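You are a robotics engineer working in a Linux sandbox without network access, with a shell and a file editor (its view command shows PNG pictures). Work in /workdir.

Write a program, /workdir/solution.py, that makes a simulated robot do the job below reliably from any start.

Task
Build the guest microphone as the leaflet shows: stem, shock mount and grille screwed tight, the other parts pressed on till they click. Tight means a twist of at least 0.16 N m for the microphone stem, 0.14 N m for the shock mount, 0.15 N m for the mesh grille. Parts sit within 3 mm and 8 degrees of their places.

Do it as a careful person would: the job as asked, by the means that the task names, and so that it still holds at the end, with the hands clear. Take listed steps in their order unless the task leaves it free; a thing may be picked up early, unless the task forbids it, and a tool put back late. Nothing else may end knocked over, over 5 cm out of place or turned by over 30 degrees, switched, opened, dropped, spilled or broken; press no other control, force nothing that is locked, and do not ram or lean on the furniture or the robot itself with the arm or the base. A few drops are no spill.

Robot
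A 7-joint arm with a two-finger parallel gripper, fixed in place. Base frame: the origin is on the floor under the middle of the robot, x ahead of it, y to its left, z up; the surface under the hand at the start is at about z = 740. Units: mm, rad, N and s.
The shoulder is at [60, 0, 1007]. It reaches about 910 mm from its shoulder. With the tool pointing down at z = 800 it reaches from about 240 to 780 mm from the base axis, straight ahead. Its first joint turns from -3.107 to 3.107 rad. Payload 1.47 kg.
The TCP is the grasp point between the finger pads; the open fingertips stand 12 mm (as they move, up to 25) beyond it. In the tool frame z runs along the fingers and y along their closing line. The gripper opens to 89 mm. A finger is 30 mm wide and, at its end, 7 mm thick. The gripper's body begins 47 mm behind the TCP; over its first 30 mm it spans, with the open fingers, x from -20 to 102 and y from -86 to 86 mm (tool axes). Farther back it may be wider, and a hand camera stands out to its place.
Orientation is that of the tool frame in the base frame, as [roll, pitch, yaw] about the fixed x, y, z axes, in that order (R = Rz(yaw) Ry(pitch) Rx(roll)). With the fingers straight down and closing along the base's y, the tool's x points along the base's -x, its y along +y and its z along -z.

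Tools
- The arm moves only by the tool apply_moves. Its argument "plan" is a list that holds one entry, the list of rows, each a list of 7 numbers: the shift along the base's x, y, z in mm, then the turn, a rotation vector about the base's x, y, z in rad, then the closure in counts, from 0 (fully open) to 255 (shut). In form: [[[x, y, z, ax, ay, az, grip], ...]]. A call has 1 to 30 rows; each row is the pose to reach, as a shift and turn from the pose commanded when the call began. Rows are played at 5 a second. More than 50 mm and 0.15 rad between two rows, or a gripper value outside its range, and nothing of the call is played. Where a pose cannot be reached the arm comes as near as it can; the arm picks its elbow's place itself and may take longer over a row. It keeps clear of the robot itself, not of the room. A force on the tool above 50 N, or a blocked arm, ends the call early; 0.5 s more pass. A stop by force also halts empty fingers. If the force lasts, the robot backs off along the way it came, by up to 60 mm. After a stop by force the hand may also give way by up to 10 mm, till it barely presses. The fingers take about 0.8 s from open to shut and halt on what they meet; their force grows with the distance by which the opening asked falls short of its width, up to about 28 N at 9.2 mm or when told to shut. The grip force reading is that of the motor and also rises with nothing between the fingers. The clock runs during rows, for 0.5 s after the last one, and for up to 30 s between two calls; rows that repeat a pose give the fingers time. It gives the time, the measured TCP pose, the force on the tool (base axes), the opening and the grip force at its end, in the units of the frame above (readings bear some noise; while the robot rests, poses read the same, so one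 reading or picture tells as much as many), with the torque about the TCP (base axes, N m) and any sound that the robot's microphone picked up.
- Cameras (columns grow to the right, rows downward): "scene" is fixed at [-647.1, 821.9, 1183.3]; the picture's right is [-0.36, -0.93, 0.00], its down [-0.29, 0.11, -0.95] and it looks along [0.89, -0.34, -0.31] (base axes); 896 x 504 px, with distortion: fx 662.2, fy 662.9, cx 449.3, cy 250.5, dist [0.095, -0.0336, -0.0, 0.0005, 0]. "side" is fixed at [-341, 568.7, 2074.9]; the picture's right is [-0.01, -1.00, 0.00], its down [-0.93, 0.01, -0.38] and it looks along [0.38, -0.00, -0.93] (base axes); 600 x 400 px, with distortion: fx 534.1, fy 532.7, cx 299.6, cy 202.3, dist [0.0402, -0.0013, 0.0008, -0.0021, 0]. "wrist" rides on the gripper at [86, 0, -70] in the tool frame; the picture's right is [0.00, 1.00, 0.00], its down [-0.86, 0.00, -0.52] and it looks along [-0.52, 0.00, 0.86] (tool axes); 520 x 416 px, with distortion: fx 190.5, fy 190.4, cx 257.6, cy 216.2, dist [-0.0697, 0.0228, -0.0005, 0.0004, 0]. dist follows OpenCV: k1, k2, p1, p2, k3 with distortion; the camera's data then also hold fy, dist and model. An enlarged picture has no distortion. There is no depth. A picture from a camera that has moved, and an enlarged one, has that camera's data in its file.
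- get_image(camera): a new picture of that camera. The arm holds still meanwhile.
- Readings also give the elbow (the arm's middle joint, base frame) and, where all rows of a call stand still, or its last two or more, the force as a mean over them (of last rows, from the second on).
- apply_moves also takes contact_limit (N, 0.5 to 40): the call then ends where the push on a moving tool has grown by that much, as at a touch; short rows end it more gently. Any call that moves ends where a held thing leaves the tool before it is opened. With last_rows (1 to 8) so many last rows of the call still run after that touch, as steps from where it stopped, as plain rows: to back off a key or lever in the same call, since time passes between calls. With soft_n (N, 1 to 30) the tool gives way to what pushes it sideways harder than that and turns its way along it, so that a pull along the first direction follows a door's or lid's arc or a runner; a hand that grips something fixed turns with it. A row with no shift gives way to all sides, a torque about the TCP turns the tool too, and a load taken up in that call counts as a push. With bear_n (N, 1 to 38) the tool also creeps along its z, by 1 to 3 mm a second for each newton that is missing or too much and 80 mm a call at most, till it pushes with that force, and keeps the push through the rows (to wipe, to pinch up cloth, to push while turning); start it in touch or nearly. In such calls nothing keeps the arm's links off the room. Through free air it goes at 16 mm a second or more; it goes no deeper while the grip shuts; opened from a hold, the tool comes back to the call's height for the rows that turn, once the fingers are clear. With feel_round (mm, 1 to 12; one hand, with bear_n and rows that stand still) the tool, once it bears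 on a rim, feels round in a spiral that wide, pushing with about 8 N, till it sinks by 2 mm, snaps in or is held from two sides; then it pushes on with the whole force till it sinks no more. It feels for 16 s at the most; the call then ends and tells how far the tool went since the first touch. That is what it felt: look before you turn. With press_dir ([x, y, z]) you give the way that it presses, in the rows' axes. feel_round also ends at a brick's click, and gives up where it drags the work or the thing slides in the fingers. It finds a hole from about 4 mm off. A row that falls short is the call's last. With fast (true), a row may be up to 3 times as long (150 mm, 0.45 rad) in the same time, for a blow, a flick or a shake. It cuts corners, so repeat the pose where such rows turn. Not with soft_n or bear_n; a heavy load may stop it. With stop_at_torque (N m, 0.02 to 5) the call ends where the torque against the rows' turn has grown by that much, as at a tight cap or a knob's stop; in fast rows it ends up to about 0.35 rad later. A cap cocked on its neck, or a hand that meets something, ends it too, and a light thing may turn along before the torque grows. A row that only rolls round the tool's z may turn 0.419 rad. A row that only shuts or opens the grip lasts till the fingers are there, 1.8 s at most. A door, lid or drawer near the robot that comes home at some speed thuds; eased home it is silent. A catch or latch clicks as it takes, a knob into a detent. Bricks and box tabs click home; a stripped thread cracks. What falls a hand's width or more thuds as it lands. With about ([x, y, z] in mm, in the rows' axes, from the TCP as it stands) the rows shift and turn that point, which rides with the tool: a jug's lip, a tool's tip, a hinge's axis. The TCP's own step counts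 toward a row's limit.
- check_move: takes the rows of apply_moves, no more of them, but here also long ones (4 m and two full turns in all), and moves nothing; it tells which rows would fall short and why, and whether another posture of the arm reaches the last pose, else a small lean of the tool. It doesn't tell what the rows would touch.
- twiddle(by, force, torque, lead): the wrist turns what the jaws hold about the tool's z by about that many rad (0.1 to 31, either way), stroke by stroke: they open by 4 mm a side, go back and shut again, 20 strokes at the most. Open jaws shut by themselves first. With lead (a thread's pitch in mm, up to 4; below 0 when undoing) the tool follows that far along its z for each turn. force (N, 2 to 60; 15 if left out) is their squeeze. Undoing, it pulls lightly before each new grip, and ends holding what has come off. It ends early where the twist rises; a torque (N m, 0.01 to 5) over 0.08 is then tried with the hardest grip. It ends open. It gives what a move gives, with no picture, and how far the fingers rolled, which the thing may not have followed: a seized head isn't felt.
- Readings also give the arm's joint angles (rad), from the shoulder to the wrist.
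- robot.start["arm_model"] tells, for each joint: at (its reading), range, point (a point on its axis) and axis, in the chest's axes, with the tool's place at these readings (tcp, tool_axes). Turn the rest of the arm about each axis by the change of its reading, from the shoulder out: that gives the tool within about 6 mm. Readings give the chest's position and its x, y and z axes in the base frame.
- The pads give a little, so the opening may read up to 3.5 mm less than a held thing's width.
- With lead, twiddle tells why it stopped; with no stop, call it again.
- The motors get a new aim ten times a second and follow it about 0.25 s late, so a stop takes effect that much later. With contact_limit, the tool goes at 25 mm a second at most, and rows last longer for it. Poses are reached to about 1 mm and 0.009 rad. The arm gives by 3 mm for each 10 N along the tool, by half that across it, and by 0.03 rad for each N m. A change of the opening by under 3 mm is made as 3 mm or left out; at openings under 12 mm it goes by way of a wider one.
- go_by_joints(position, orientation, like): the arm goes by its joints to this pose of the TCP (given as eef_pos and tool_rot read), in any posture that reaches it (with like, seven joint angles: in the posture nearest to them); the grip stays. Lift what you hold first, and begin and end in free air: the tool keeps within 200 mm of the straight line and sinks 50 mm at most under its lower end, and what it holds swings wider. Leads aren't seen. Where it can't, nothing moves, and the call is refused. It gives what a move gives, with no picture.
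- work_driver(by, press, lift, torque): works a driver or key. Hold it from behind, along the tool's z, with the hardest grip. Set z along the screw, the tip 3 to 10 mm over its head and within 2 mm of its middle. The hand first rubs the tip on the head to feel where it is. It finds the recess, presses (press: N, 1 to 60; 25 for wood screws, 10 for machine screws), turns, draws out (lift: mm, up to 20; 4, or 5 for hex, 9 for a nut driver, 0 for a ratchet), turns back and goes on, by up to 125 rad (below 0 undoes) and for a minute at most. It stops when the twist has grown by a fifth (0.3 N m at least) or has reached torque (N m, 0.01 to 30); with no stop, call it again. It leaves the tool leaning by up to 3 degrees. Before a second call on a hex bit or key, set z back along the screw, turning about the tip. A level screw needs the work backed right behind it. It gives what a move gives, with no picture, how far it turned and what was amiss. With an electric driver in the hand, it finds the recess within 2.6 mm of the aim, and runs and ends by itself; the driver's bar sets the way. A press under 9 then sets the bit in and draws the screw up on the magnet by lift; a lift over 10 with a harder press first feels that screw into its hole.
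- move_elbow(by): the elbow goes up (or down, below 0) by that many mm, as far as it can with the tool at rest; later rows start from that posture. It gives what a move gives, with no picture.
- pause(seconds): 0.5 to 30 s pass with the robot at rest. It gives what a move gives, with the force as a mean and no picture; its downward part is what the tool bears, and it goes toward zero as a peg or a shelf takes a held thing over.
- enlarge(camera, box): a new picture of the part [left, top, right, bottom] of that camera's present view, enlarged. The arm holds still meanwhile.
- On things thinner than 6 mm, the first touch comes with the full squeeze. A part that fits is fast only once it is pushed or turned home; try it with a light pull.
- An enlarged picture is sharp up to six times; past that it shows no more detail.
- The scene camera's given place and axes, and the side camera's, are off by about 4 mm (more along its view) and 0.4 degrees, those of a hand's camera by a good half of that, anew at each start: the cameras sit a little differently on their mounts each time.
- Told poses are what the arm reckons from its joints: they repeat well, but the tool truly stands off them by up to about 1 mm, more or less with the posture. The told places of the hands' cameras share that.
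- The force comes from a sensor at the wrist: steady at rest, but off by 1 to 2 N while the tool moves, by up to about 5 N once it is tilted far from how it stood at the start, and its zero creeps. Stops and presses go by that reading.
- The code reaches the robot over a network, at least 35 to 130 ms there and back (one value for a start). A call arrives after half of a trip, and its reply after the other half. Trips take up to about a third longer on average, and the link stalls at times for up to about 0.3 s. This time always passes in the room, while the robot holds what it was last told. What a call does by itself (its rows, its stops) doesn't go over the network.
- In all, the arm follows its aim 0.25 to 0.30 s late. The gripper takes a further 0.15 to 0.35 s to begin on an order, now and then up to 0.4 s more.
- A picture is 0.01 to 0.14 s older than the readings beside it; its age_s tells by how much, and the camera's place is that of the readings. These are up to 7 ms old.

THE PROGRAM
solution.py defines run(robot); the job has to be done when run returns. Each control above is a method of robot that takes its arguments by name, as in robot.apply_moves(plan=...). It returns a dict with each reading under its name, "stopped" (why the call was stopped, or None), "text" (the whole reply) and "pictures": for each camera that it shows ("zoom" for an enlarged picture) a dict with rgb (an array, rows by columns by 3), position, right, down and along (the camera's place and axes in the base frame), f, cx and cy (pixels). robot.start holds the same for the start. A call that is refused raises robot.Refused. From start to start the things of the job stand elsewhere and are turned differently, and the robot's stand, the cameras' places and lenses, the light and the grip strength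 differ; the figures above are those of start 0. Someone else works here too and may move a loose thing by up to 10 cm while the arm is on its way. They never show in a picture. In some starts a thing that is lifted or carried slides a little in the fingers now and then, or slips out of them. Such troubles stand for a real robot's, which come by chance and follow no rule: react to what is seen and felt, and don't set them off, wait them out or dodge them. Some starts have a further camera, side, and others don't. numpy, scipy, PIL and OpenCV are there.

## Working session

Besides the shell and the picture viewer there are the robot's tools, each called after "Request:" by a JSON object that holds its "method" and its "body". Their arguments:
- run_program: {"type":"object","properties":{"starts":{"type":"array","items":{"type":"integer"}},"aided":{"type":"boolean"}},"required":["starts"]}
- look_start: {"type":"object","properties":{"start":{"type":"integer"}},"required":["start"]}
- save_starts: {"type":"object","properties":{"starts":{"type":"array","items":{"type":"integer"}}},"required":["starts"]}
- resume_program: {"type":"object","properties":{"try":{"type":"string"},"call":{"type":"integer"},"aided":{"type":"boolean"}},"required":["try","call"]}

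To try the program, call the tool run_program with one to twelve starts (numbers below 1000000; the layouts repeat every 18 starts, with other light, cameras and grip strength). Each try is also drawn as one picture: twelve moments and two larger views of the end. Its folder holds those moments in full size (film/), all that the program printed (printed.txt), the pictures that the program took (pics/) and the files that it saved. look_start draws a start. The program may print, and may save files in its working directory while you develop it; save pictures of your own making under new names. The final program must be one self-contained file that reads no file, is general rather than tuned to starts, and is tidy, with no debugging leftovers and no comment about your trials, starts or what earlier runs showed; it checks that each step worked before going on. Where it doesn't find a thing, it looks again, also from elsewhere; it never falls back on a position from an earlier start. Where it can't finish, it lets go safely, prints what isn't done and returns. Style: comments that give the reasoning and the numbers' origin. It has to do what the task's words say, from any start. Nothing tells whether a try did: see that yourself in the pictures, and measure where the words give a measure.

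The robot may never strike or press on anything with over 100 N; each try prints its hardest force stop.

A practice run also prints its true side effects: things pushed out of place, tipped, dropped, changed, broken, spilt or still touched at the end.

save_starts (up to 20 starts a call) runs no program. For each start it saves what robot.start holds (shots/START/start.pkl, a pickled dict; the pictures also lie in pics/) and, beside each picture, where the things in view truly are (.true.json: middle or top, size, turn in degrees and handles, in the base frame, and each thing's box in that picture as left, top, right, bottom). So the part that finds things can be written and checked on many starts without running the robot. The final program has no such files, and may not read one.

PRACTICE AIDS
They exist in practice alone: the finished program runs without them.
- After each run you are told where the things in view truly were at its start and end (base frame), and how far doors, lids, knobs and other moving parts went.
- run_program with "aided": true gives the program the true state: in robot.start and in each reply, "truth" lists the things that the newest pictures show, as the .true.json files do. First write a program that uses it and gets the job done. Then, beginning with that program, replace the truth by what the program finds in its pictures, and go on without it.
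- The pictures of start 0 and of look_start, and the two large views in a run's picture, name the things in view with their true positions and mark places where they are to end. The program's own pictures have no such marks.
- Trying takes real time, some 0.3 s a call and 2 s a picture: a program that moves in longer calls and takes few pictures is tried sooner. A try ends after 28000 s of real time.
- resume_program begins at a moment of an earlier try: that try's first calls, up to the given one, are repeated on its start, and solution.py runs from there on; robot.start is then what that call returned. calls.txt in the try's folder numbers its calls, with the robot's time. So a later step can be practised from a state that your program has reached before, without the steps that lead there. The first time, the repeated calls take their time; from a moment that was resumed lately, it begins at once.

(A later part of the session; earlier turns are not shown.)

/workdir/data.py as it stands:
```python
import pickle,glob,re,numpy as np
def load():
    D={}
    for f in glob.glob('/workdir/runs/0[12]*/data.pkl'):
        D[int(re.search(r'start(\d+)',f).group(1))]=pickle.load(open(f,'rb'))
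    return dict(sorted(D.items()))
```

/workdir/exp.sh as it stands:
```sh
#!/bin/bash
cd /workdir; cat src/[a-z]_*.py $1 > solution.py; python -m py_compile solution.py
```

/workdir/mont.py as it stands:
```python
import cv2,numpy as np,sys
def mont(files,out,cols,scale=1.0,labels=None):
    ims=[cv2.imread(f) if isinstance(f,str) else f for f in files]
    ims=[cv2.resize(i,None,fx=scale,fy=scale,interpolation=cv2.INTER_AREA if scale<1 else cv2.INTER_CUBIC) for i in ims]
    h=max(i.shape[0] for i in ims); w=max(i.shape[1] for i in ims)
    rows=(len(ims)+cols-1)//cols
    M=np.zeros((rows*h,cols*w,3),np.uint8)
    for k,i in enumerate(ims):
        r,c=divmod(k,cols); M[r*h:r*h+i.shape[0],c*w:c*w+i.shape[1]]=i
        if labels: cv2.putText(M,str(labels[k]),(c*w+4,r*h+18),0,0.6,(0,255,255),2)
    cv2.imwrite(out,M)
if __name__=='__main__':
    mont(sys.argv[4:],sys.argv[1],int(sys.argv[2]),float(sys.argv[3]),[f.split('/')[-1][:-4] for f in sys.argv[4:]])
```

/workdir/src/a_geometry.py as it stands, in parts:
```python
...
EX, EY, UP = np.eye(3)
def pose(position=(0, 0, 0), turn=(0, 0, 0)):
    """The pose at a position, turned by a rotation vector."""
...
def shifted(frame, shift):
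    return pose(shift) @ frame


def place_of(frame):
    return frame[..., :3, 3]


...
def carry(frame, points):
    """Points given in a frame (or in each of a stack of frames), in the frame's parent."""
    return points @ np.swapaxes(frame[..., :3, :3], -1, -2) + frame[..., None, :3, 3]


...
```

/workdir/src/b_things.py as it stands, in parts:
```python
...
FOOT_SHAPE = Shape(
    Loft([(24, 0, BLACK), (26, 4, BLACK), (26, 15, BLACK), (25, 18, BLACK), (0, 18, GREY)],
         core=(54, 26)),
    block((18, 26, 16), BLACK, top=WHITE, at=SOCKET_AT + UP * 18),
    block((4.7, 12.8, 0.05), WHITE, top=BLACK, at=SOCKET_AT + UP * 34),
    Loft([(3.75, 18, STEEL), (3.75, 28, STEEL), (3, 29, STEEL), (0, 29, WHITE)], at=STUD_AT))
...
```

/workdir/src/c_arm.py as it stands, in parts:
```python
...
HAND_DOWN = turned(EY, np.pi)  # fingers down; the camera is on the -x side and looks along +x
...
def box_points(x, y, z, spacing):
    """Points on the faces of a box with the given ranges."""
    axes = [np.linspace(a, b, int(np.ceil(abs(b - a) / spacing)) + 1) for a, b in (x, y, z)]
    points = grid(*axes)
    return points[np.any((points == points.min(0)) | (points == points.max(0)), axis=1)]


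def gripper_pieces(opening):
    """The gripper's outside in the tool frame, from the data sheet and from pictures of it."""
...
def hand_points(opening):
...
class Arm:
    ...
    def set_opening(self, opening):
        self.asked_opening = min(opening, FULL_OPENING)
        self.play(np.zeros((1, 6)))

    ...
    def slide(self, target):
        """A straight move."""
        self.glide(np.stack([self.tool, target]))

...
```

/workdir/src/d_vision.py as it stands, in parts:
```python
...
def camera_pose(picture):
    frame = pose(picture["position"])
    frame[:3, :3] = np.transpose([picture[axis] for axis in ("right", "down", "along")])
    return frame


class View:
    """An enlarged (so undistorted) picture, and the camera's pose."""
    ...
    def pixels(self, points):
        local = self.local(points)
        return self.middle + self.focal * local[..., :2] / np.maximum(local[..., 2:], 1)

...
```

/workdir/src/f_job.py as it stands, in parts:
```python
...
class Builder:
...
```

```bash
cd /workdir; cat src/e_eyes.py; cat harness.py
```

```text
# ----------------------------------------------------------------------------------------------
# Looking for things with the hand's camera
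# ----------------------------------------------------------------------------------------------

LEAST_MERIT = 0.75  # seen closely, a part in its true pose scores 0.95 to 1.6
LEAST_FAR_MERIT = 0.5  # from afar, 0.7 or more
LEAST_SUPPORT = 0.3  # edges found: 0.45 to 0.9 of a thing that is there, under 0.2 of one gone
LEVEL_SPREAD = np.array([1, 1, 0, 0, 0, 0.015])  # of a thing that rests flat: x, y and heading


class Eyes:
    def __init__(self, robot, arm, room):
        self.robot, self.arm, self.room = robot, arm, room
        self.lens = robot.start["pictures"]["wrist"]
        self.mounting = inv(arm.tool) @ camera_pose(self.lens)  # as told, in the tool frame
        self.correction = None  # of that, once it has been measured
        self.tint = None
        self.sweeps = 0
        # The board shows in the first pictures well enough to tell where to look closer.
        patch = green_patch([View(picture) for picture in robot.start["pictures"].values()])
        ahead = np.arctan2(arm.tool[1, 3], arm.tool[0, 3])
        under_hand = turned(UP, ahead - np.pi / 2) @ pose((0, 500, TABLE_Z))
        room.board.pose = patch[0] if patch else under_hand

    def take(self, box):
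        """An enlarged picture, with the gripper blanked out."""
        reply = self.robot.enlarge(camera="wrist", box=[float(side) for side in box])
        view = View(reply["pictures"]["zoom"], self.tint)
        if self.correction is not None:
            view.frame = view.frame @ self.correction
        pieces = [carry(self.arm.tool, piece) for piece in gripper_pieces(self.arm.opening)]
        view.logs = blanked(view, view.logs, pieces)
        return view

    def zoom(self, point, radius):
        """A picture of a ball round a point."""
        lens, (rows, columns) = self.lens, self.lens["rgb"].shape[:2]
        seen = carry(inv(self.arm.tool @ self.mounting), point[None])[0]
        depth = max(seen[2], 30)
        ray = np.clip(seen[:2] / depth, -1.3, 1.3)
        bend = 1 + lens["dist"][0] * (ray @ ray) + lens["dist"][1] * (ray @ ray) ** 2
        middle = np.array([lens["cx"], lens["cy"]]) + lens["f"] * ray * bend
        # Off the axis a ball's picture is stretched; past six times there is no more detail.
        half = max(lens["f"] * radius / depth * np.sqrt(1 + ray @ ray), rows / 12)
        half = min(half, rows / 2) * np.array([columns / rows, 1])
        middle = np.clip(middle, half, np.array([columns, rows]) - half)
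        return self.take([*(middle - half), *(middle + half)])

    def look_at(self, thing):
        return self.zoom(thing.centre, thing.shape.radius + 12)

    def sweep(self):
        """Wide pictures from four stations; each sweep turns the hand another way."""
        arm, (rows, columns) = self.arm, self.lens["rgb"].shape[:2]
        turn = (0, 0.5, -0.5, 1.2, -1.2)[self.sweeps % 5]
        self.sweeps += 1
        views = []
        # With the camera on the far side and a lean of 0.2 rad, the picture above the fingers
        # spans the board and the table's near edge; with 0.7, the board and the leaflet.
        for along, lean in ((-170, 0.2), (0, 0.2), (0, 0.7), (170, 0.2)):
            hand = turned(EX, lean) @ turned(UP, turn - np.pi / 2) @ HAND_DOWN
            offsets = grid([0, -40, 40], [0, -50, 50], [0, 60, 200])
            stations = self.room.board.pose @ pose(offsets + (along, -60, SAFE_Z + 20 - TABLE_Z))
            paths = arm.ranked((stations @ hand)[:, None], arm.moving_points(), 20,
                               merits=-length(offsets))
            if arm.go_to_first(paths) is None:
                continue
            for left in (0, 0.41):
                view = self.take([left * columns, 0, (left + 0.59) * columns, 0.59 * rows])
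                view.logs = blanked(view, view.logs, hulls_of([arm.held] if arm.held else []))
                views.append(view)
        return views

    def find_board(self):
        """Sweeps till the pictures hold the whole board, and gives them."""
        board = self.room.board
        for _ in range(6):
            views = self.sweep()
            if self.correction is not None and views:  # it is measured already, and fixed
                return views
            patch = green_patch(views) if views else None
            if patch is None:
                board.pose = turned(UP, -1.0) @ board.pose  # look further round the robot
                continue
            moved = length(place_of(patch[0]) - place_of(board.pose))
            board.pose = patch[0]
            if moved < 100 and np.abs(patch[1] - BOARD_SIZE).max() < 40:
                self.tint = np.median(np.concatenate([view.tones[view.green] for view in views]), 0)
                for view in views:
                    view.tint = self.tint
                return views
        raise Setback("the work board is not in sight")

    def spot(self, thing, views, allowed, last):
        """The thing's pose in wide pictures, or None; the last known pose is tried too."""
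        room = self.room
        search = Search(thing, views, room, left_out=room.known(but=[thing, room.holder]))
        if thing.blob:
            offsets = grid(*[[-0.5, 0, 0.5]] * 2, [0]) * thing.blob
            guesses = search.guesses(search.places(allowed), offsets)
        else:  # too large to make a patch of its own: try it everywhere
            guesses = search.guesses([np.zeros(3)], MAP[::7, ::7][allowed[::7, ::7]])
        merit, found = search.best(guesses)
        if last is not None and search.best([last])[0] > max(merit - 0.15, LEAST_FAR_MERIT):
            return last  # which may come from a closer look
        return found if merit > LEAST_FAR_MERIT else None

    def survey(self):
        """Finds anew all that is loose on and round the board."""
        room = self.room
        views = self.find_board()
        self.sort_out(views)
        if self.correction is None:
            self.calibrate(views)
            for thing in room.known(but=[room.foot]):  # the corrected pictures tell better
                thing.pose = None
            fit_edges(room.board, views, 5 * LEVEL_SPREAD, [room.foot])
            self.sort_out(views)

    def sort_out(self, views):
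        """Tells from wide pictures what is where."""
        room = self.room
        screen, near = room.parts[-1], room.beyond_board(MAP) < 220
        loose = [part for part in room.parts if part not in [*room.built, self.arm.held]]
        last = {thing: thing.pose for thing in [room.foot, *loose]}
        for thing in last:
            thing.pose = None
        room.place_foot(None)
        found = self.spot(room.assembly(), views, near, last[room.foot])
        room.place_foot(last[room.foot] if found is None else found)
        if room.leaflet.pose is None:
            behind = (np.abs(room.on_board(MAP)[..., :2] - (0, 310)) < (250, 130)).all(2)
            room.leaflet.pose = self.spot(room.leaflet, views, behind, None)
        # Large and plainly coloured parts go first, so that they can't be taken for the others.
        for part in sorted(loose, key=lambda part: (part.round, part.twist > 0, -part.blob)):
            part.pose = self.spot(part, views, near, last[part])
            if part is screen and screen.pose is not None and room.holder.pose is None:
                room.holder.pose = screen.pose
        for part in loose:  # what did not show is still kept clear of
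            part.pose = last[part] if part.pose is None else part.pose
        self.map_clutter(views)
        if found is None:
            raise Setback("the microphone foot is not in sight")
        if room.holder.pose is None:  # the hand must not go down beside a tall thing unseen
            raise Setback("the pop screen is not in sight")

    def map_clutter(self, views):
        """Marks the cells that no picture shows as bare table or board, or as a known thing."""
        room = self.room
        bare = [blanked(view, view.likeness[..., [BOARD, WOOD]].max(2), hulls_of(room.known()))
                for view in views]
        maps = from_above(views, bare, TABLE_Z)
        unknown = np.isfinite(maps).any(0) & (np.nan_to_num(maps).max(0) < 0.25)
        unknown &= room.on_board(MAP)[..., 1] > -BOARD_SIZE[1] / 2  # nearer lies the floor
        # What is under 20 mm wide is a shadow or a fringe.
        unknown = cv2.morphologyEx(np.uint8(unknown), cv2.MORPH_OPEN, np.ones((5, 5), np.uint8))
        room.clutter = cv2.distanceTransform(1 - unknown, cv2.DIST_L2, 5).clip(0, 250) * CELL

    def calibrate(self, far_views):
        """Measures how the camera sits on the hand: the foot must be in one place in the far
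        pictures, and in near ones with the hand rolled all round."""
        arm, room, foot = self.arm, self.room, self.room.foot
        near_views = []
        outward = np.arctan2(foot.centre[1], foot.centre[0])
        for roll in (0.8, 2.3, -0.8, -2.3):
            stations = (pose(foot.centre + np.outer((145, 200, 260), UP))
                        @ turned(UP, outward + np.pi + roll) @ HAND_DOWN)
            paths = arm.ranked(stations[:, None], arm.moving_points(), 25, merits=(40, 20, 0))
            if arm.go_to_first(paths) is not None:
                near_views.append(self.look_at(foot))
        results, others = [], room.known(but=[foot])
        for flip in (0, np.pi):  # from afar, the foot's two ends look alike
            trial = Thing(foot.name, foot.shape, pose=foot.pose @ turned(UP, flip))
            views = list(map(copy, near_views + far_views))
            # The data sheet puts the camera's seat within about 2.5 mm and 0.005 rad.
            _, correction = fit_edges(trial, views, 5 * LEVEL_SPREAD, others,
                                      (8, 6, 4, 3, 2, 2, 1.3, 1.3), [2.5] * 3 + [0.005] * 3)
            supports = [fit_edges(copy(trial), [view], LEVEL_SPREAD, others, (1.3,))[0]
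                        for view in views[:len(near_views)]]
            results.append((np.nan_to_num(supports), trial.pose, correction))
        supports, found, correction = max(results, key=lambda result: result[0].sum())
        if len(supports) < 2 or supports.min() < LEAST_SUPPORT:
            raise Setback("the foot is not where it seemed to be")
        foot.pose, self.correction = found, correction
        for view in far_views:
            view.frame = view.frame @ correction

    def close_views(self, thing):
        """Pictures of a thing from three sides, from as near as the arm can safely come."""
        arm, centre, radius = self.arm, thing.centre, thing.shape.radius
        across = np.cross(unit(centre * (1, 1, 0)), UP)
        hands = (turned(across, np.array([0, 0.45]))[:, None] @ turned(UP, full_circle(12))
                 @ HAND_DOWN).reshape(-1, 4, 4)
        # Where in the picture the thing shall be (above the fingers), and how far off.
        aims = unit(grid([-0.45, 0, 0.45], [-0.6, -0.3, 0], [1]))
        aims = np.concatenate([aims * (distance + 1.2 * radius) for distance in (160, 260)])
        places = centre - carry(hands @ self.mounting, aims)
        tools = shifted(hands[:, None], places).reshape(-1, 4, 4)
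        sights = place_of(tools @ self.mounting) - centre
        lines = centre + sights[:, None] * np.linspace(0.15, 1, 18)[:, None]
        openness = self.room.distance(lines, ignore=[thing, arm.held]).min(1).clip(0, 25)
        # From about 30 degrees off the vertical both a part's top and its side show.
        merits = openness - length(sights) / 25 - 30 * np.abs(np.arccos(unit(sights)[:, 2]) - 0.52)
        views = []
        for _ in range(3):
            apart = np.min([length(unit(sights) - unit(view.eye - centre)) for view in views]
                           + [np.full(len(tools), 0.7)], axis=0)
            paths = arm.ranked(tools[:, None], arm.moving_points(), 25, merits=merits + 50 * apart)
            if arm.go_to_first(paths) is not None:
                views.append(self.zoom(centre, radius + 20))
        return views

    def inspect(self, part):
        """Takes a close look where the part is believed to be; tells whether it is there."""
        room = self.room
        views = self.close_views(part)
        if not views:
            raise Setback("the hand can't get near enough to see it")
        search = Search(part, views, room)
        guesses = [part.pose, *search.guesses([part.centre], grid(*[[-7, 0, 7]] * 2, [0]))]
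        if length((part.centre - place_of(room.home(part)))[:2]) < 30:  # it may be partly on
            guesses += list(shifted(room.home(part), np.outer(np.arange(0, part.entry + 3, 4), UP)))
        merit, found = search.best(guesses)
        if found is not None:  # the two ends of a part can look much alike
            flipped = found @ pose(2 * part.shape.centre) @ turned(EY, np.pi)
            merit, found = search.best([found, search.shaken(flipped)])
        if merit < LEAST_MERIT:
            return False
        # The pop screen's faces look alike; it is to face on the foot as it does in its holder.
        backward = not part.round and found[:3, 0] @ room.foot.pose[:3, 0] < 0
        part.pose = found @ turned(UP, np.pi * backward)
        return True

    def locate(self, part):
        for attempt in range(5):
            if attempt == 2:  # it may have dropped onto its own place
                part.pose = shifted(self.room.home(part), UP * part.rest)
            elif attempt or part.pose is None:
                self.survey()
            if part.pose is not None and self.inspect(part):
                return
            part.pose = None
        raise Setback("it is nowhere in sight")

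    def check(self, thing, view, spread, if_hidden=False):
        """Corrects a thing's pose from one picture; tells whether the thing is there."""
        trial = copy(thing)
        others = [other for other in self.room.known() if other.name != thing.name]
        support, _ = fit_edges(trial, [view], spread, others)
        if support > LEAST_SUPPORT:
            thing.pose = trial.pose
        return if_hidden if np.isnan(support) else support > LEAST_SUPPORT

    def check_hold(self, views):
        """Corrects the held part's pose in the fingers; tells whether it was made out.

        One camera tells distance poorly, so that stays as it was at the grip, unless the part fits
        the pictures clearly better once it is slid and swung between the pads.
        """
        arm, part, views = self.arm, self.arm.held, list(map(copy, views))
        sight = (part.centre - views[0].eye) @ arm.tool[:3, :3]
        axes = turned(EY, np.arctan2(sight[0], sight[2]))  # the tool's, with z along that line
        for view in views:
            view.frame = inv(arm.tool @ axes) @ view.frame

        def fitted(stride, spread):
            x, swing, z = stride  # a swing of 1 moves the part's far end by about 1 mm
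            start = pose((x, 0, z), EY * swing / (1.5 * part.shape.radius)) @ inv(axes) @ arm.hold
            trial = Thing(part.name, part.shape, pose=start)
            support, _ = fit_edges(trial, views, spread)
            return np.nan_to_num(support) - 0.003 * length(stride), axes @ trial.pose

        support, hold = fitted((0, 0, 0), (2.5, 0.4, 0.1, 0.004, 0.008, 0.004))
        strides = grid([-7, 0, 7], [-7, 0, 7], [0])
        if support < 1.5 * LEAST_SUPPORT:
            strides = grid(*[np.arange(-21, 22, 7)] * 2, [-6, 6])
        slid = max((fitted(stride, (2.5, 0.4, 2.5, 0.004, 0.05, 0.004)) for stride in strides),
                   key=lambda result: result[0])
        if slid[0] > support + 0.12:
            support, hold = slid
        if support > LEAST_SUPPORT:
            arm.take_hold(part, hold)
        return support > LEAST_SUPPORT
# development wrapper: logs calls, fits and truth
import time as _t, traceback as _tb, os as _os, pickle as _pk
_log=open('log.txt','w',buffering=1); _truth={}; _B=[None]; _n=[0]; _last=[None]; _views=[]
np.set_printoptions(precision=2,suppress=True,linewidth=200)
def L(*a): print(*a,file=_log)
class _Proxy:
    def __init__(s,r):
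        s._r=r; s.start=r.start; s.Refused=r.Refused; s._note(r.start)
    def _note(s,r):
        for t in r.get('truth') or []:
            o=_truth.get(t['name']); _truth[t['name']]=t
            if o and np.linalg.norm(np.subtract(o['centre'],t['centre']))>8 and not(_B[0] and _B[0].arm.held and _B[0].arm.held.name==t['name']): L(f"  TRUTH {t['name']} {o['centre']} -> {t['centre']} tilt {t['tilt']} at #{_n[0]}")
    def __getattr__(s,name):
        f=getattr(s._r,name)
        def g(**k):
            _n[0]+=1
            try: r=f(**k)
            except Exception as e: L(f'  #{_n[0]} {name} REFUSED {e}'); raise
            s._note(r)
            if name in('apply_moves','move_elbow'):
                rows=k.get('plan',[[[0]]])[0]; o={a:b for a,b in k.items() if a not in('plan','press_dir')}
                L(f"  #{_n[0]} t={r['time_s']} n={len(rows)} {np.array(rows[-1])} {o or ''} -> {r['eef_pos']} w={r['gripper_width']} F={r['force']} Mz={r['moment'][2]} q={np.array(r['joint angles'])} {r.get('heard') or ''} {(r['stopped'] or '')[:90]}")
            elif name=='check_move':
                if 'every row' not in r['text']: L(f'  #{_n[0]} check {r["text"][:200]}')
            elif name=='enlarge': _last[0]=r['pictures']['zoom']['rgb']
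            return r
        return g
def _err(t):
    tr=_truth.get(t.name)
    if t is None: return 'none'
    if t.pose is None: return f'{t.name} None'
    s=f'{t.name} c={t.centre.round(1)} tilt={np.degrees(tilt_of(t.pose)):.1f}'
    if tr: s+=f" err={(t.centre-tr['centre']).round(1)} true tilt={tr['tilt']}"
    if t.name in('microphone foot','pop screen'): s+=f" yaw={np.degrees(heading_of(t.pose)):.1f}/{tr and tr['yaw']}"
    return s
def _draw(view,things,tag):
    im=(255*(view.rgb[:,:,::-1]/255)**0.75).astype(np.uint8).copy()
    im[~np.isfinite(view.logs[...,0])]//=2
    for t in things:
        if t.pose is None: continue
        c=visible_edges(t,view,[o for o in _B[0].room.known() if o.name!=t.name])
        for u in view.pixels(carry(t.pose,t.shape.edges[c])):
            if np.abs(u).max()<5000: cv2.circle(im,tuple((u*8).round().astype(int)),6,(0,0,255),-1,cv2.LINE_AA,3)
    _os.makedirs('o',exist_ok=True); cv2.imwrite(f'o/{view.n:04d}_{tag}.jpg',im)
def _wrap(cls,name,after=None,before=True):
    f=getattr(cls,name)
    def g(self,*a,**k):
        if before: L(f"{name} {a[0].name if a and hasattr(a[0],'name') else ''} cpu={_t.process_time():.0f}")
        try: r=f(self,*a,**k)
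        except Setback as e:
            if before: L(f'SETBACK in {name}: {e}')
            raise
        if after: after(self,r,*a,**k)
        return r
    setattr(cls,name,g)
_sup=[0]; _sups=[]; _fe=fit_edges
def fit_edges(*a,**k):
    r=_fe(*a,**k); _sup[0]=r[0]; _sups.append(r[0]); return r
_merit=[0,0]
def _a(s,r,*a): r.rgb=_last[0]; r.n=_n[0]; _views.append(r); del _views[:-12]
_wrap(Eyes,'take',_a,False)
def _a(s,r,*a): _merit[1]=_merit[0]; _merit[0]=r[0]
_wrap(Search,'best',_a,False)
def _a(s,r,t,*a):
    t=copy(t); t.pose=r
    if t.name=='microphone foot': t.shape=FOOT_SHAPE
    L(f'  spot {_merit[0]:.2f} {_merit[1]:.2f}',_err(t))
_wrap(Eyes,'spot',_a,False)
def _a(s,r):
    for t in s.room.known(): L('  =',_err(t))
    L('  correction',step_between(np.eye(4),s.correction)*[1,1,1,1e3,1e3,1e3])
    for v in _views[-12:]: _draw(v,s.room.known(),'survey')
    cv2.imwrite(f'o/{_n[0]:04d}_clutter.jpg',(s.room.clutter.clip(0,60)*4).astype(np.uint8))
_wrap(Eyes,'survey',_a)
def _a(s,r,*a): L('  calibrate supports',np.array(_sups[-10:]))
_wrap(Eyes,'calibrate',_a)
def _a(s,r,t):
    L(f'  inspect {r} {_merit[0]:.2f}',_err(t))
    for v in _views[-3:]: _draw(v,[t],'inspect')
_wrap(Eyes,'inspect',_a)
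def _a(s,r,t,v,*a,**k): L(f'  check {r} {_sup[0]:.2f} pic {v.n}',_err(t)); _draw(v,[t]+([s.arm.held] if s.arm.held else []),'check')
_wrap(Eyes,'check',_a,False)
_ch=Eyes.check_hold
def _g(s,vs):
    h=s.arm.hold; p=s.arm.held; del _sups[:]; r=_ch(s,vs); tr=_truth.get(p.name)
    L(f'  hold {r} H0={_sups[0]:.2f} H1={np.nanmax(_sups[1:]):.2f} pic {vs[0].n} moved {step_between(h,s.arm.hold)*[1,1,1,57,57,57]}',_err(p),'tool err',tr and ((p.centre-tr['centre'])@s.arm.tool[:3,:3]).round(1))
    for v in vs: _draw(v,[p],'hold')
    _pk.dump(dict(name=p.name,hold=h,tool=s.arm.tool,opening=s.arm.opening,truth=tr,views=[(cv2.imencode('.jpg',v.rgb,[1,97])[1],v.frame,v.focal,v.middle) for v in vs]),open(f'o/{vs[0].n:04d}_hold.pkl','wb'))
    return r
Eyes.check_hold=_g
def _a(s,r,p): L(f'  approach slant={180-np.degrees(tilt_of(r[1])):.0f} lean={180-np.degrees(tilt_of(r[0])):.0f} hold={place_of(r[1])}')
_wrap(Builder,'approach',_a)
def _a(s,r,p): L(f'  inserted over_seat={s.over_seat(p):.1f}')
_wrap(Builder,'insert',_a)
for _m in ('pick','park','screw','press','back_off','advance','retire'): _wrap(Builder,_m)
def _a(s,r,*a): _B[0]=s
_wrap(Builder,'__init__',_a,False)
_run=run
def run(robot):
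    t0=_t.time()
    try: _run(_Proxy(robot))
    except Exception: L(_tb.format_exc()); print('CRASH',_tb.format_exc()[-300:])
    L(f'END calls={_n[0]} real={_t.time()-t0:.0f} cpu={_t.process_time():.0f}')
```

Request:
{"method": "resume_program", "body": {"try": "024_start7", "call": 78, "aided": true}}

```text
start 7: the program ran to its end; ended at 139 s after 3 calls; force stops 0; side effects: gmic foot is still touched; gmic stem is still touched; picture: runs/025_start7/film.png
truly, at the start (base frame, mm): microphone stem middle [54.0, 640.0, 759.0], turned -18.0 degrees; shock mount middle [138.0, 675.0, 768.0], turned -45.0 degrees; microphone body middle [126.0, 432.0, 767.0], turned -24.0 degrees; microphone capsule middle [322.0, 463.0, 757.0], turned 2.0 degrees; mesh grille middle [446.0, 374.0, 769.0], turned 105.0 degrees; foam cover middle [303.0, 350.0, 775.0], turned -60.0 degrees; pop screen middle [74.0, 739.0, 857.0], turned -45.0 degrees; microphone foot middle [237.0, 562.0, 763.0], turned -45.0 degrees; green work board middle [209.0, 534.0, 751.0], turned -45.0 degrees; guest microphone leaflet middle [416.0, 772.0, 873.0], turned -51.0 degrees
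truly, at the end (base frame, mm): microphone stem middle [256.0, 543.0, 815.0], turned 167.0 degrees; shock mount middle [138.0, 675.0, 768.0], turned -45.0 degrees; microphone body middle [126.0, 432.0, 767.0], turned -24.0 degrees; microphone capsule middle [322.0, 463.0, 757.0], turned 2.0 degrees; mesh grille middle [446.0, 374.0, 769.0], turned 105.0 degrees; foam cover middle [303.0, 350.0, 775.0], turned -60.0 degrees; pop screen middle [74.0, 739.0, 857.0], turned -45.0 degrees; microphone foot middle [237.0, 562.0, 763.0], turned -45.0 degrees; green work board middle [209.0, 534.0, 751.0], turned -45.0 degrees; guest microphone leaflet middle [416.0, 772.0, 873.0], turned -51.0 degrees
[236.3, 545.9, 818.3] [2.952, -1.562, 0.002] [1.1, -5.8, 8.3] [0.05, 0.67, 0.4] [1.822, 1.068, -0.169, 1.426, -1.192, 1.667, 2.48]
time_s: 139.1
eef_pos: [236.2, 545.9, 818.3]
tool_rot: [2.997, -1.562, -0.044]
force: [1.0, -5.4, 8.1]
mean force: [1.05, -5.45, 8.05]
moment: [0.06, 0.64, 0.39]
gripper_width: 16.1
gripper_force: 28.1
joint angles: [1.822, 1.07, -0.169, 1.424, -1.192, 1.667, 2.48]
elbow: [-2.0, 275.0, 1102.0]
chest position: [-0.0, -0.4, 1006.9]
chest axes: [[1.0, 0.0, 0.0], [0.0, 1.0, 0.0003], [0.0, -0.0003, 1.0]]
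```

View /workdir/runs/025_start7/a.jpg

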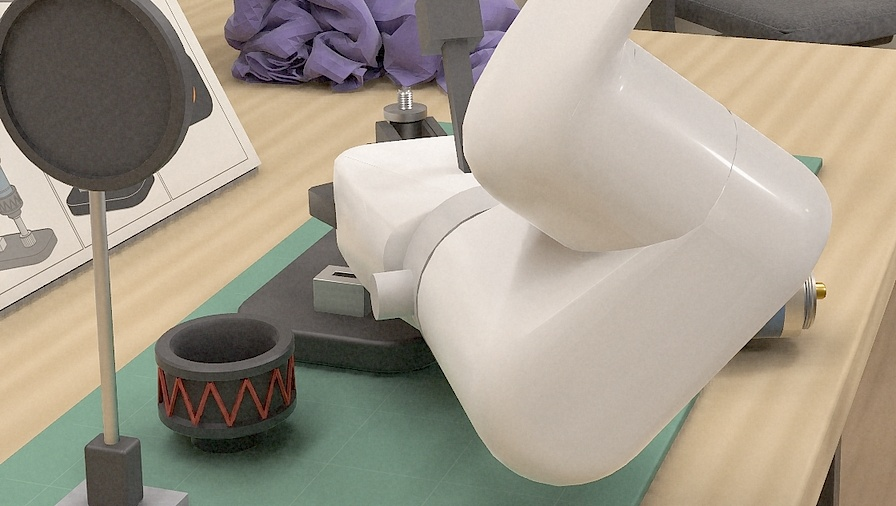

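```bash
cd /workdir; ls runs/025_start7 runs/025_start7/pics | head -30; cat dev.py | head -30; cat runs/025_start7/pics/*zoom*.json
```

```text
runs/025_start7:
a.jpg
calls.txt
film
film.png
pics
printed.txt
solution.py

runs/025_start7/pics:
098_scene.json
098_scene.png
099_zoom.json
099_zoom.png
import glob,time,pickle
exec(''.join(open(f).read() for f in sorted(glob.glob('/workdir/'+__import__('os').environ.get('SRC','src')+'/[a-z]_*.py'))))
from data import load
from mont import mont
np.set_printoptions(precision=2,suppress=True,linewidth=170)
def draw(view,rgb,things,others=(),scale=1):
    im=cv2.resize((255*(rgb[:,:,::-1]/255)**0.75).astype(np.uint8),None,fx=scale,fy=scale,interpolation=cv2.INTER_CUBIC)
    for t in things:
        if t.pose is None: continue
        c=visible_edges(t,view,others)
        for u in (view.pixels(carry(t.pose,t.shape.edges[c]))+0.5)*scale-0.5:
            if np.abs(u).max()<5000: cv2.circle(im,tuple((u*8).round().astype(int)),6,(0,0,255),-1,cv2.LINE_AA,3)
    return im
SH={'microphone stem':STEM_SHAPE,'shock mount':MOUNT_SHAPE,'microphone body':BODY_SHAPE,'microphone capsule':CAPSULE_SHAPE,'mesh grille':GRILLE_SHAPE,'foam cover':FOAM_SHAPE,'pop screen':SCREEN_SHAPE,'microphone foot':FOOT_SHAPE}
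{"position": [-553.5, 875.9, 1111.8], "right": [-0.4609, -0.8875, 0.0], "down": [-0.1935, 0.1005, -0.9759], "along": [0.8661, -0.4498, -0.218], "f": 1833.0, "cx": 560.8, "cy": -41.5, "age_s": 0.094}
```

```bash
cd /workdir; cat > t11.py <<'E'
from dev import *
import json
j=json.load(open('runs/025_start7/pics/099_zoom.json')); im=cv2.imread('runs/025_start7/pics/099_zoom.png')
j['rgb']=im[:,:,::-1]; v=View(j)
tool=pose([236.2,545.9,818.3],Rotation.from_euler('xyz',[2.997,-1.562,-0.044]).as_rotvec())
foot=pose((237,562,746),UP*np.radians(-45))
im=(255*(im/255)**.6).astype(np.uint8)
S=2; im=cv2.resize(im,None,fx=S,fy=S,interpolation=cv2.INTER_CUBIC)
def dots(p,c,r=2):
    for u in v.pixels(p)*S: cv2.circle(im,tuple(u.round().astype(int)),r,c,-1)
# align by the socket: print its pixel
dots(carry(foot,FOOT_SHAPE.edges),(0,255,0),1)
dots(carry(tool,np.concatenate(gripper_pieces(16))),(0,0,255))
dots(carry(tool,box_points((-38, 38), (-52, 52), (-150, -95), 14)),(255,0,0))
cv2.imwrite('v1.jpg',im[100:850,350:1350])
E
python t11.py && echo ok
```

```text
ok
```

View /workdir/v1.jpg

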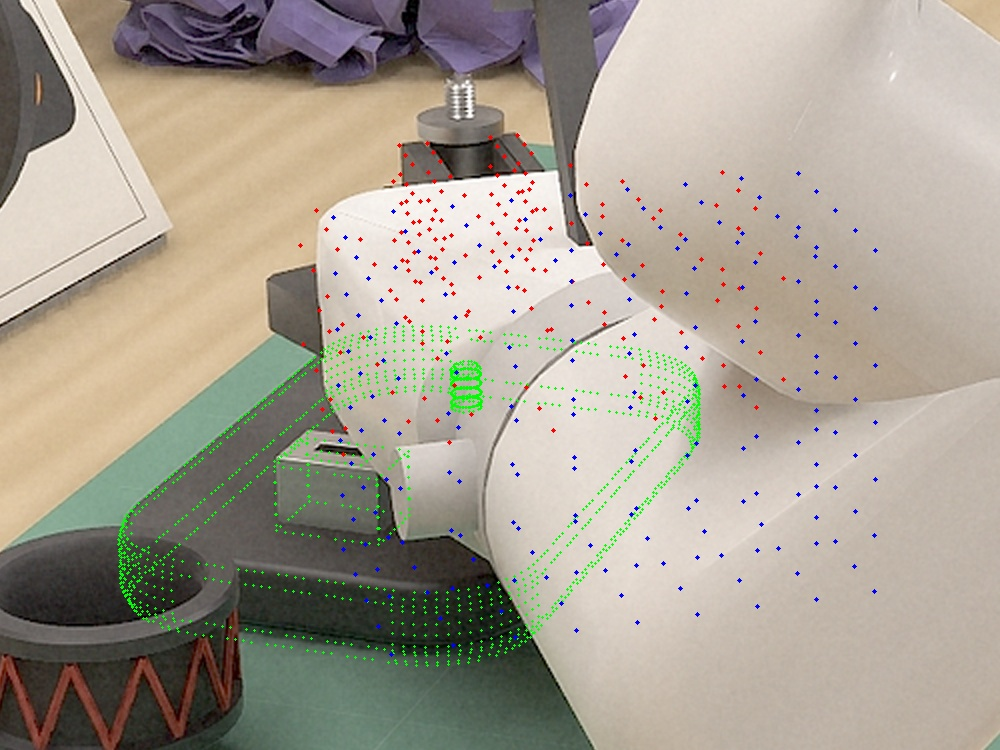

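```bash
cd /workdir; grep -n "#7[0-9] \|#8[0-4] " runs/024_start7/log.txt | sed -E 's/ q=\[[^]]*\]//; s/ +/ /g' | cut -c1-220; sed -n 74,80p runs/024_start7/calls.txt | cut -c1-250; python - <<'E'
import pickle
s=pickle.load(open('/workdir/shots/0/start.pkl','rb'))
print(s.keys()); print(s['text'][:1500])
E
```

```text
85: #70 t=132.4 n=9 [ 2.4 1.38 5.43 0.02 0.04 -0.05 255. ] -> [234.8, 546.4, 856.9] w=16.1 F=[-0.1, 0.4, -2.3] Mz=-0.03 
89: #74 t=134.4 n=3 [ 0.03 -0.3 -32.15 -0. 0. -0. 255. ] -> [234.5, 546.4, 824.8] w=16.1 F=[-0.1, 0.6, -2.4] Mz=-0.06 
92: #77 t=136.2 n=3 [ 0.43 -0.12 -8.93 -0.01 -0.01 0.01 255. ] -> [236.3, 546.0, 818.2] w=16.1 F=[0.6, -1.0, 2.0] Mz=0.08 
93: #78 t=137.5 n=3 [ -1.37 0.28 -2.33 0. -0.01 -0.01 255. ] -> [236.4, 546.0, 818.0] w=16.1 F=[1.1, -5.8, 8.3] Mz=0.4 
94: #79 t=138.8 n=14 [ -1.47 0.28 -20.13 -0. -0.01 -0.01 255. ] {'contact_limit': 3.5} -> [235.9, 545.9, 818.4] w=16.1 F=[0.3, -1.9, 1.4] Mz=0.11 stopped in row 4: the force on the tool changed by as much as was asked; t
95: #80 t=155.9 n=3 [ 0. 0. 0. 0. 0. 0. 255.] {'bear_n': 8, 'feel_round': 4} -> [239.9, 544.6, 812.8] w=16.1 F=[3.2, 1.4, 3.9] Mz=0.57 
96: #81 t=158.1 n=8 [ 0. 0. 0. 0. 0. 0. 255.] {'soft_n': 1} -> [239.7, 544.7, 812.3] w=16.1 F=[3.5, 4.3, 2.7] Mz=-0.3 
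100: #82 t=159.5 n=4 [ 0. 0. 6. 0. 0. 0. 255.] {'contact_limit': 6} -> [239.6, 544.6, 812.4] w=16.1 F=[2.7, 2.2, -0.2] Mz=0.33 stopped in row 4: the force on the tool changed by as much as was asked; the commanded pos
101: #83 t=161.6 n=1 [ 0. 0. 0. 0. 0. 0. 174.49] -> [239.8, 544.7, 812.3] w=28.1 F=[-0.1, 0.4, -0.5] Mz=-0.03 
102: #84 t=164.0 n=3 [-43.6 10.54 3.62 0. 0. 0. 174.49] {'contact_limit': 10} -> [193.5, 553.4, 816.1] w=28.1 F=[0.0, 0.3, -0.8] Mz=-0.03 
74 134.4 s apply_moves
75 134.5 s enlarge
76 134.6 s enlarge
77 136.2 s apply_moves
78 137.5 s apply_moves
79 138.8 s apply_moves
80 155.9 s apply_moves
dict_keys(['stopped', 'text', 'time_s', 'eef_pos', 'tool_rot', 'force', 'moment', 'gripper_width', 'gripper_force', 'joint angles', 'elbow', 'chest position', 'chest axes', 'pictures', 'arm_model'])
time_s: 0.0
eef_pos: [30.7, 372.5, 1061.3]
tool_rot: [-3.142, 0.0, -3.141]
force: [0.0, 0.0, 0.0]
moment: [0.0, 0.0, 0.0]
gripper_width: 88.8
gripper_force: 0.2
joint angles: [1.628, -0.358, 0.017, 2.128, 0.007, 1.372, -1.497]
elbow: [62.2, -53.1, 1300.0]
chest position: [0.0, 0.2, 1006.9]
chest axes: [[1.0, 0.0, 0.0], [0.0, 1.0, 0.0], [0.0, 0.0, 1.0]]
```

```bash
cd /workdir; cat > x2.py <<'E'
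def run(robot):
    b=Builder(robot); arm=b.arm
    p=robot.start['pictures']['scene']; cam=camera_pose(p)
    arm.slide(shifted(arm.tool,(0,60,0)))
    out=[]
    for k,(roll,op) in enumerate(((0,16),(np.pi/2,16),(np.pi/2,70))):
        arm.set_opening(op)
        d=place_of(arm.tool)-place_of(cam); h=np.arctan2(d[1],d[0])
        t=pose(place_of(arm.tool),UP*(h+np.pi/2-roll))@HAND_DOWN
        arm.slide(t)
        l=(place_of(arm.tool)+(0,0,100)-p['position'])@cam[:3,:3]; u=np.array([p['cx'],p['cy']])+p['f']*l[:2]/l[2]
        z=robot.enlarge(camera='scene',box=[float(x) for x in(u[0]-200,max(0,u[1]-112),u[0]+200,max(0,u[1]-112)+225)])['pictures']['zoom']
        v=View(z); im=cv2.resize((255*(z['rgb'][:,:,::-1]/255)**.8).astype(np.uint8),None,fx=1.6,fy=1.6,interpolation=cv2.INTER_CUBIC)
        for u in v.pixels(carry(arm.tool,hand_points(arm.opening)))*1.6: cv2.circle(im,tuple(u.round().astype(int)),1,(0,0,255),-1)
        for zz in range(0,-260,-20):
            for s in range(-100,101,20):
                u=v.pixels(carry(arm.tool,np.array([[s,0,zz] if k==0 else [0,s,zz]])))[0]*1.6
                cv2.circle(im,tuple(u.round().astype(int)),2,(255,0,0) if s%100 and zz%100 else (0,160,0),-1)
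        out.append(im[:,400:1040])
    cv2.imwrite('a.jpg',np.hstack(out))
E
./exp.sh x2.py
```

```text
(no output)
```

Request:
{"method": "run_program", "body": {"starts": [0]}}

```text
start 0: the program ran to its end; ended at 14 s after 10 calls; force stops 0; side effects: none; picture: runs/026_start0/film.png
truly, at the start (base frame, mm): microphone stem middle [41.0, 680.0, 759.0], turned -1.0 degrees; shock mount middle [-55.0, 522.0, 765.0], turned -155.0 degrees; microphone body middle [64.0, 468.0, 767.0], turned 21.0 degrees; microphone capsule middle [233.0, 404.0, 757.0], turned -137.0 degrees; mesh grille middle [377.0, 409.0, 769.0], turned -71.0 degrees; foam cover middle [268.0, 308.0, 775.0], turned 138.0 degrees; pop screen middle [4.0, 739.0, 857.0], turned -45.0 degrees; green work board middle [138.0, 534.0, 751.0], turned -45.0 degrees; microphone foot middle [166.0, 562.0, 763.0], turned -45.0 degrees
truly, at the end (base frame, mm): microphone stem middle [41.0, 680.0, 759.0], turned -1.0 degrees; shock mount middle [-55.0, 522.0, 765.0], turned -155.0 degrees; microphone body middle [64.0, 468.0, 767.0], turned 21.0 degrees; microphone capsule middle [233.0, 404.0, 757.0], turned -137.0 degrees; mesh grille middle [377.0, 409.0, 769.0], turned -71.0 degrees; foam cover middle [268.0, 308.0, 775.0], turned 138.0 degrees; pop screen middle [4.0, 739.0, 857.0], turned -45.0 degrees; green work board middle [138.0, 534.0, 751.0], turned -45.0 degrees; microphone foot middle [166.0, 562.0, 763.0], turned -45.0 degrees
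```

View /workdir/runs/026_start0/a.jpg

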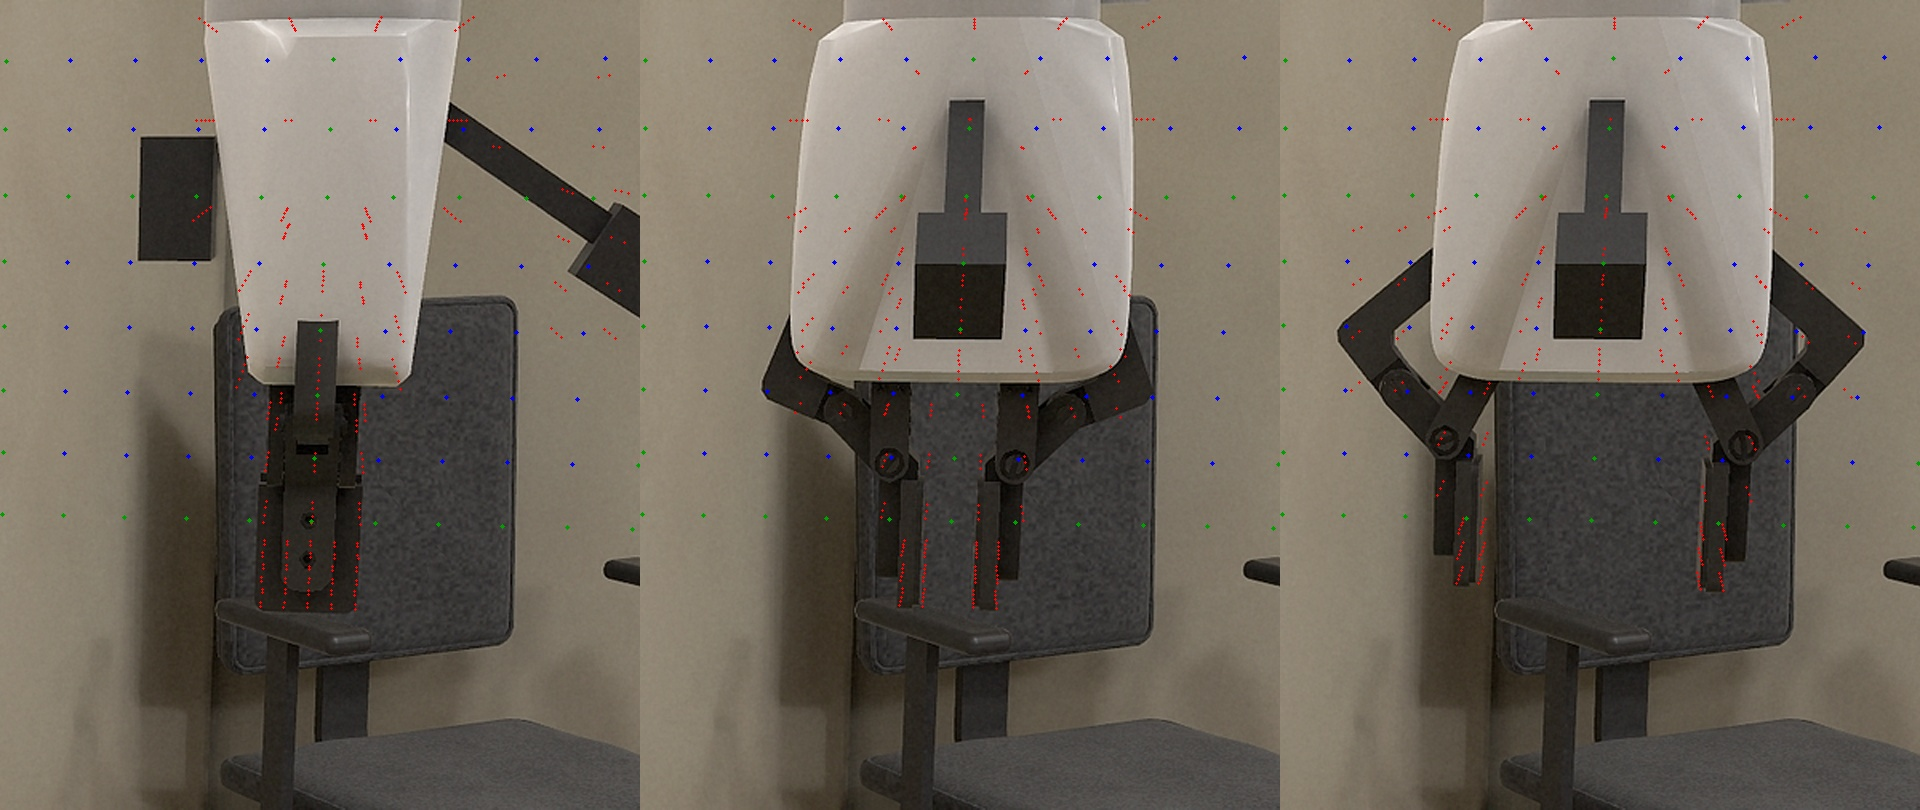

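```bash
cd /workdir; sed -i 's/enumerate(((0,16),(np.pi\/2,16),(np.pi\/2,70)))/enumerate(((-0.7,40),(-np.pi\/2,40)))/' x2.py; ./exp.sh x2.py
```

```text
(no output)
```

Request:
{"method": "run_program", "body": {"starts": [0], "aided": true}}

```text
start 0: the program ran to its end; ended at 11 s after 8 calls; force stops 0; side effects: none; picture: runs/027_start0/film.png
truly, at the start (base frame, mm): microphone stem middle [41.0, 680.0, 759.0], turned -1.0 degrees; shock mount middle [-55.0, 522.0, 765.0], turned -155.0 degrees; microphone body middle [64.0, 468.0, 767.0], turned 21.0 degrees; microphone capsule middle [233.0, 404.0, 757.0], turned -137.0 degrees; mesh grille middle [377.0, 409.0, 769.0], turned -71.0 degrees; foam cover middle [268.0, 308.0, 775.0], turned 138.0 degrees; pop screen middle [4.0, 739.0, 857.0], turned -45.0 degrees; green work board middle [138.0, 534.0, 751.0], turned -45.0 degrees; microphone foot middle [166.0, 562.0, 763.0], turned -45.0 degrees
truly, at the end (base frame, mm): microphone stem middle [41.0, 680.0, 759.0], turned -1.0 degrees; shock mount middle [-55.0, 522.0, 765.0], turned -155.0 degrees; microphone body middle [64.0, 468.0, 767.0], turned 21.0 degrees; microphone capsule middle [233.0, 404.0, 757.0], turned -137.0 degrees; mesh grille middle [377.0, 409.0, 769.0], turned -71.0 degrees; foam cover middle [268.0, 308.0, 775.0], turned 138.0 degrees; pop screen middle [4.0, 739.0, 857.0], turned -45.0 degrees; green work board middle [138.0, 534.0, 751.0], turned -45.0 degrees; microphone foot middle [166.0, 562.0, 763.0], turned -45.0 degrees
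```

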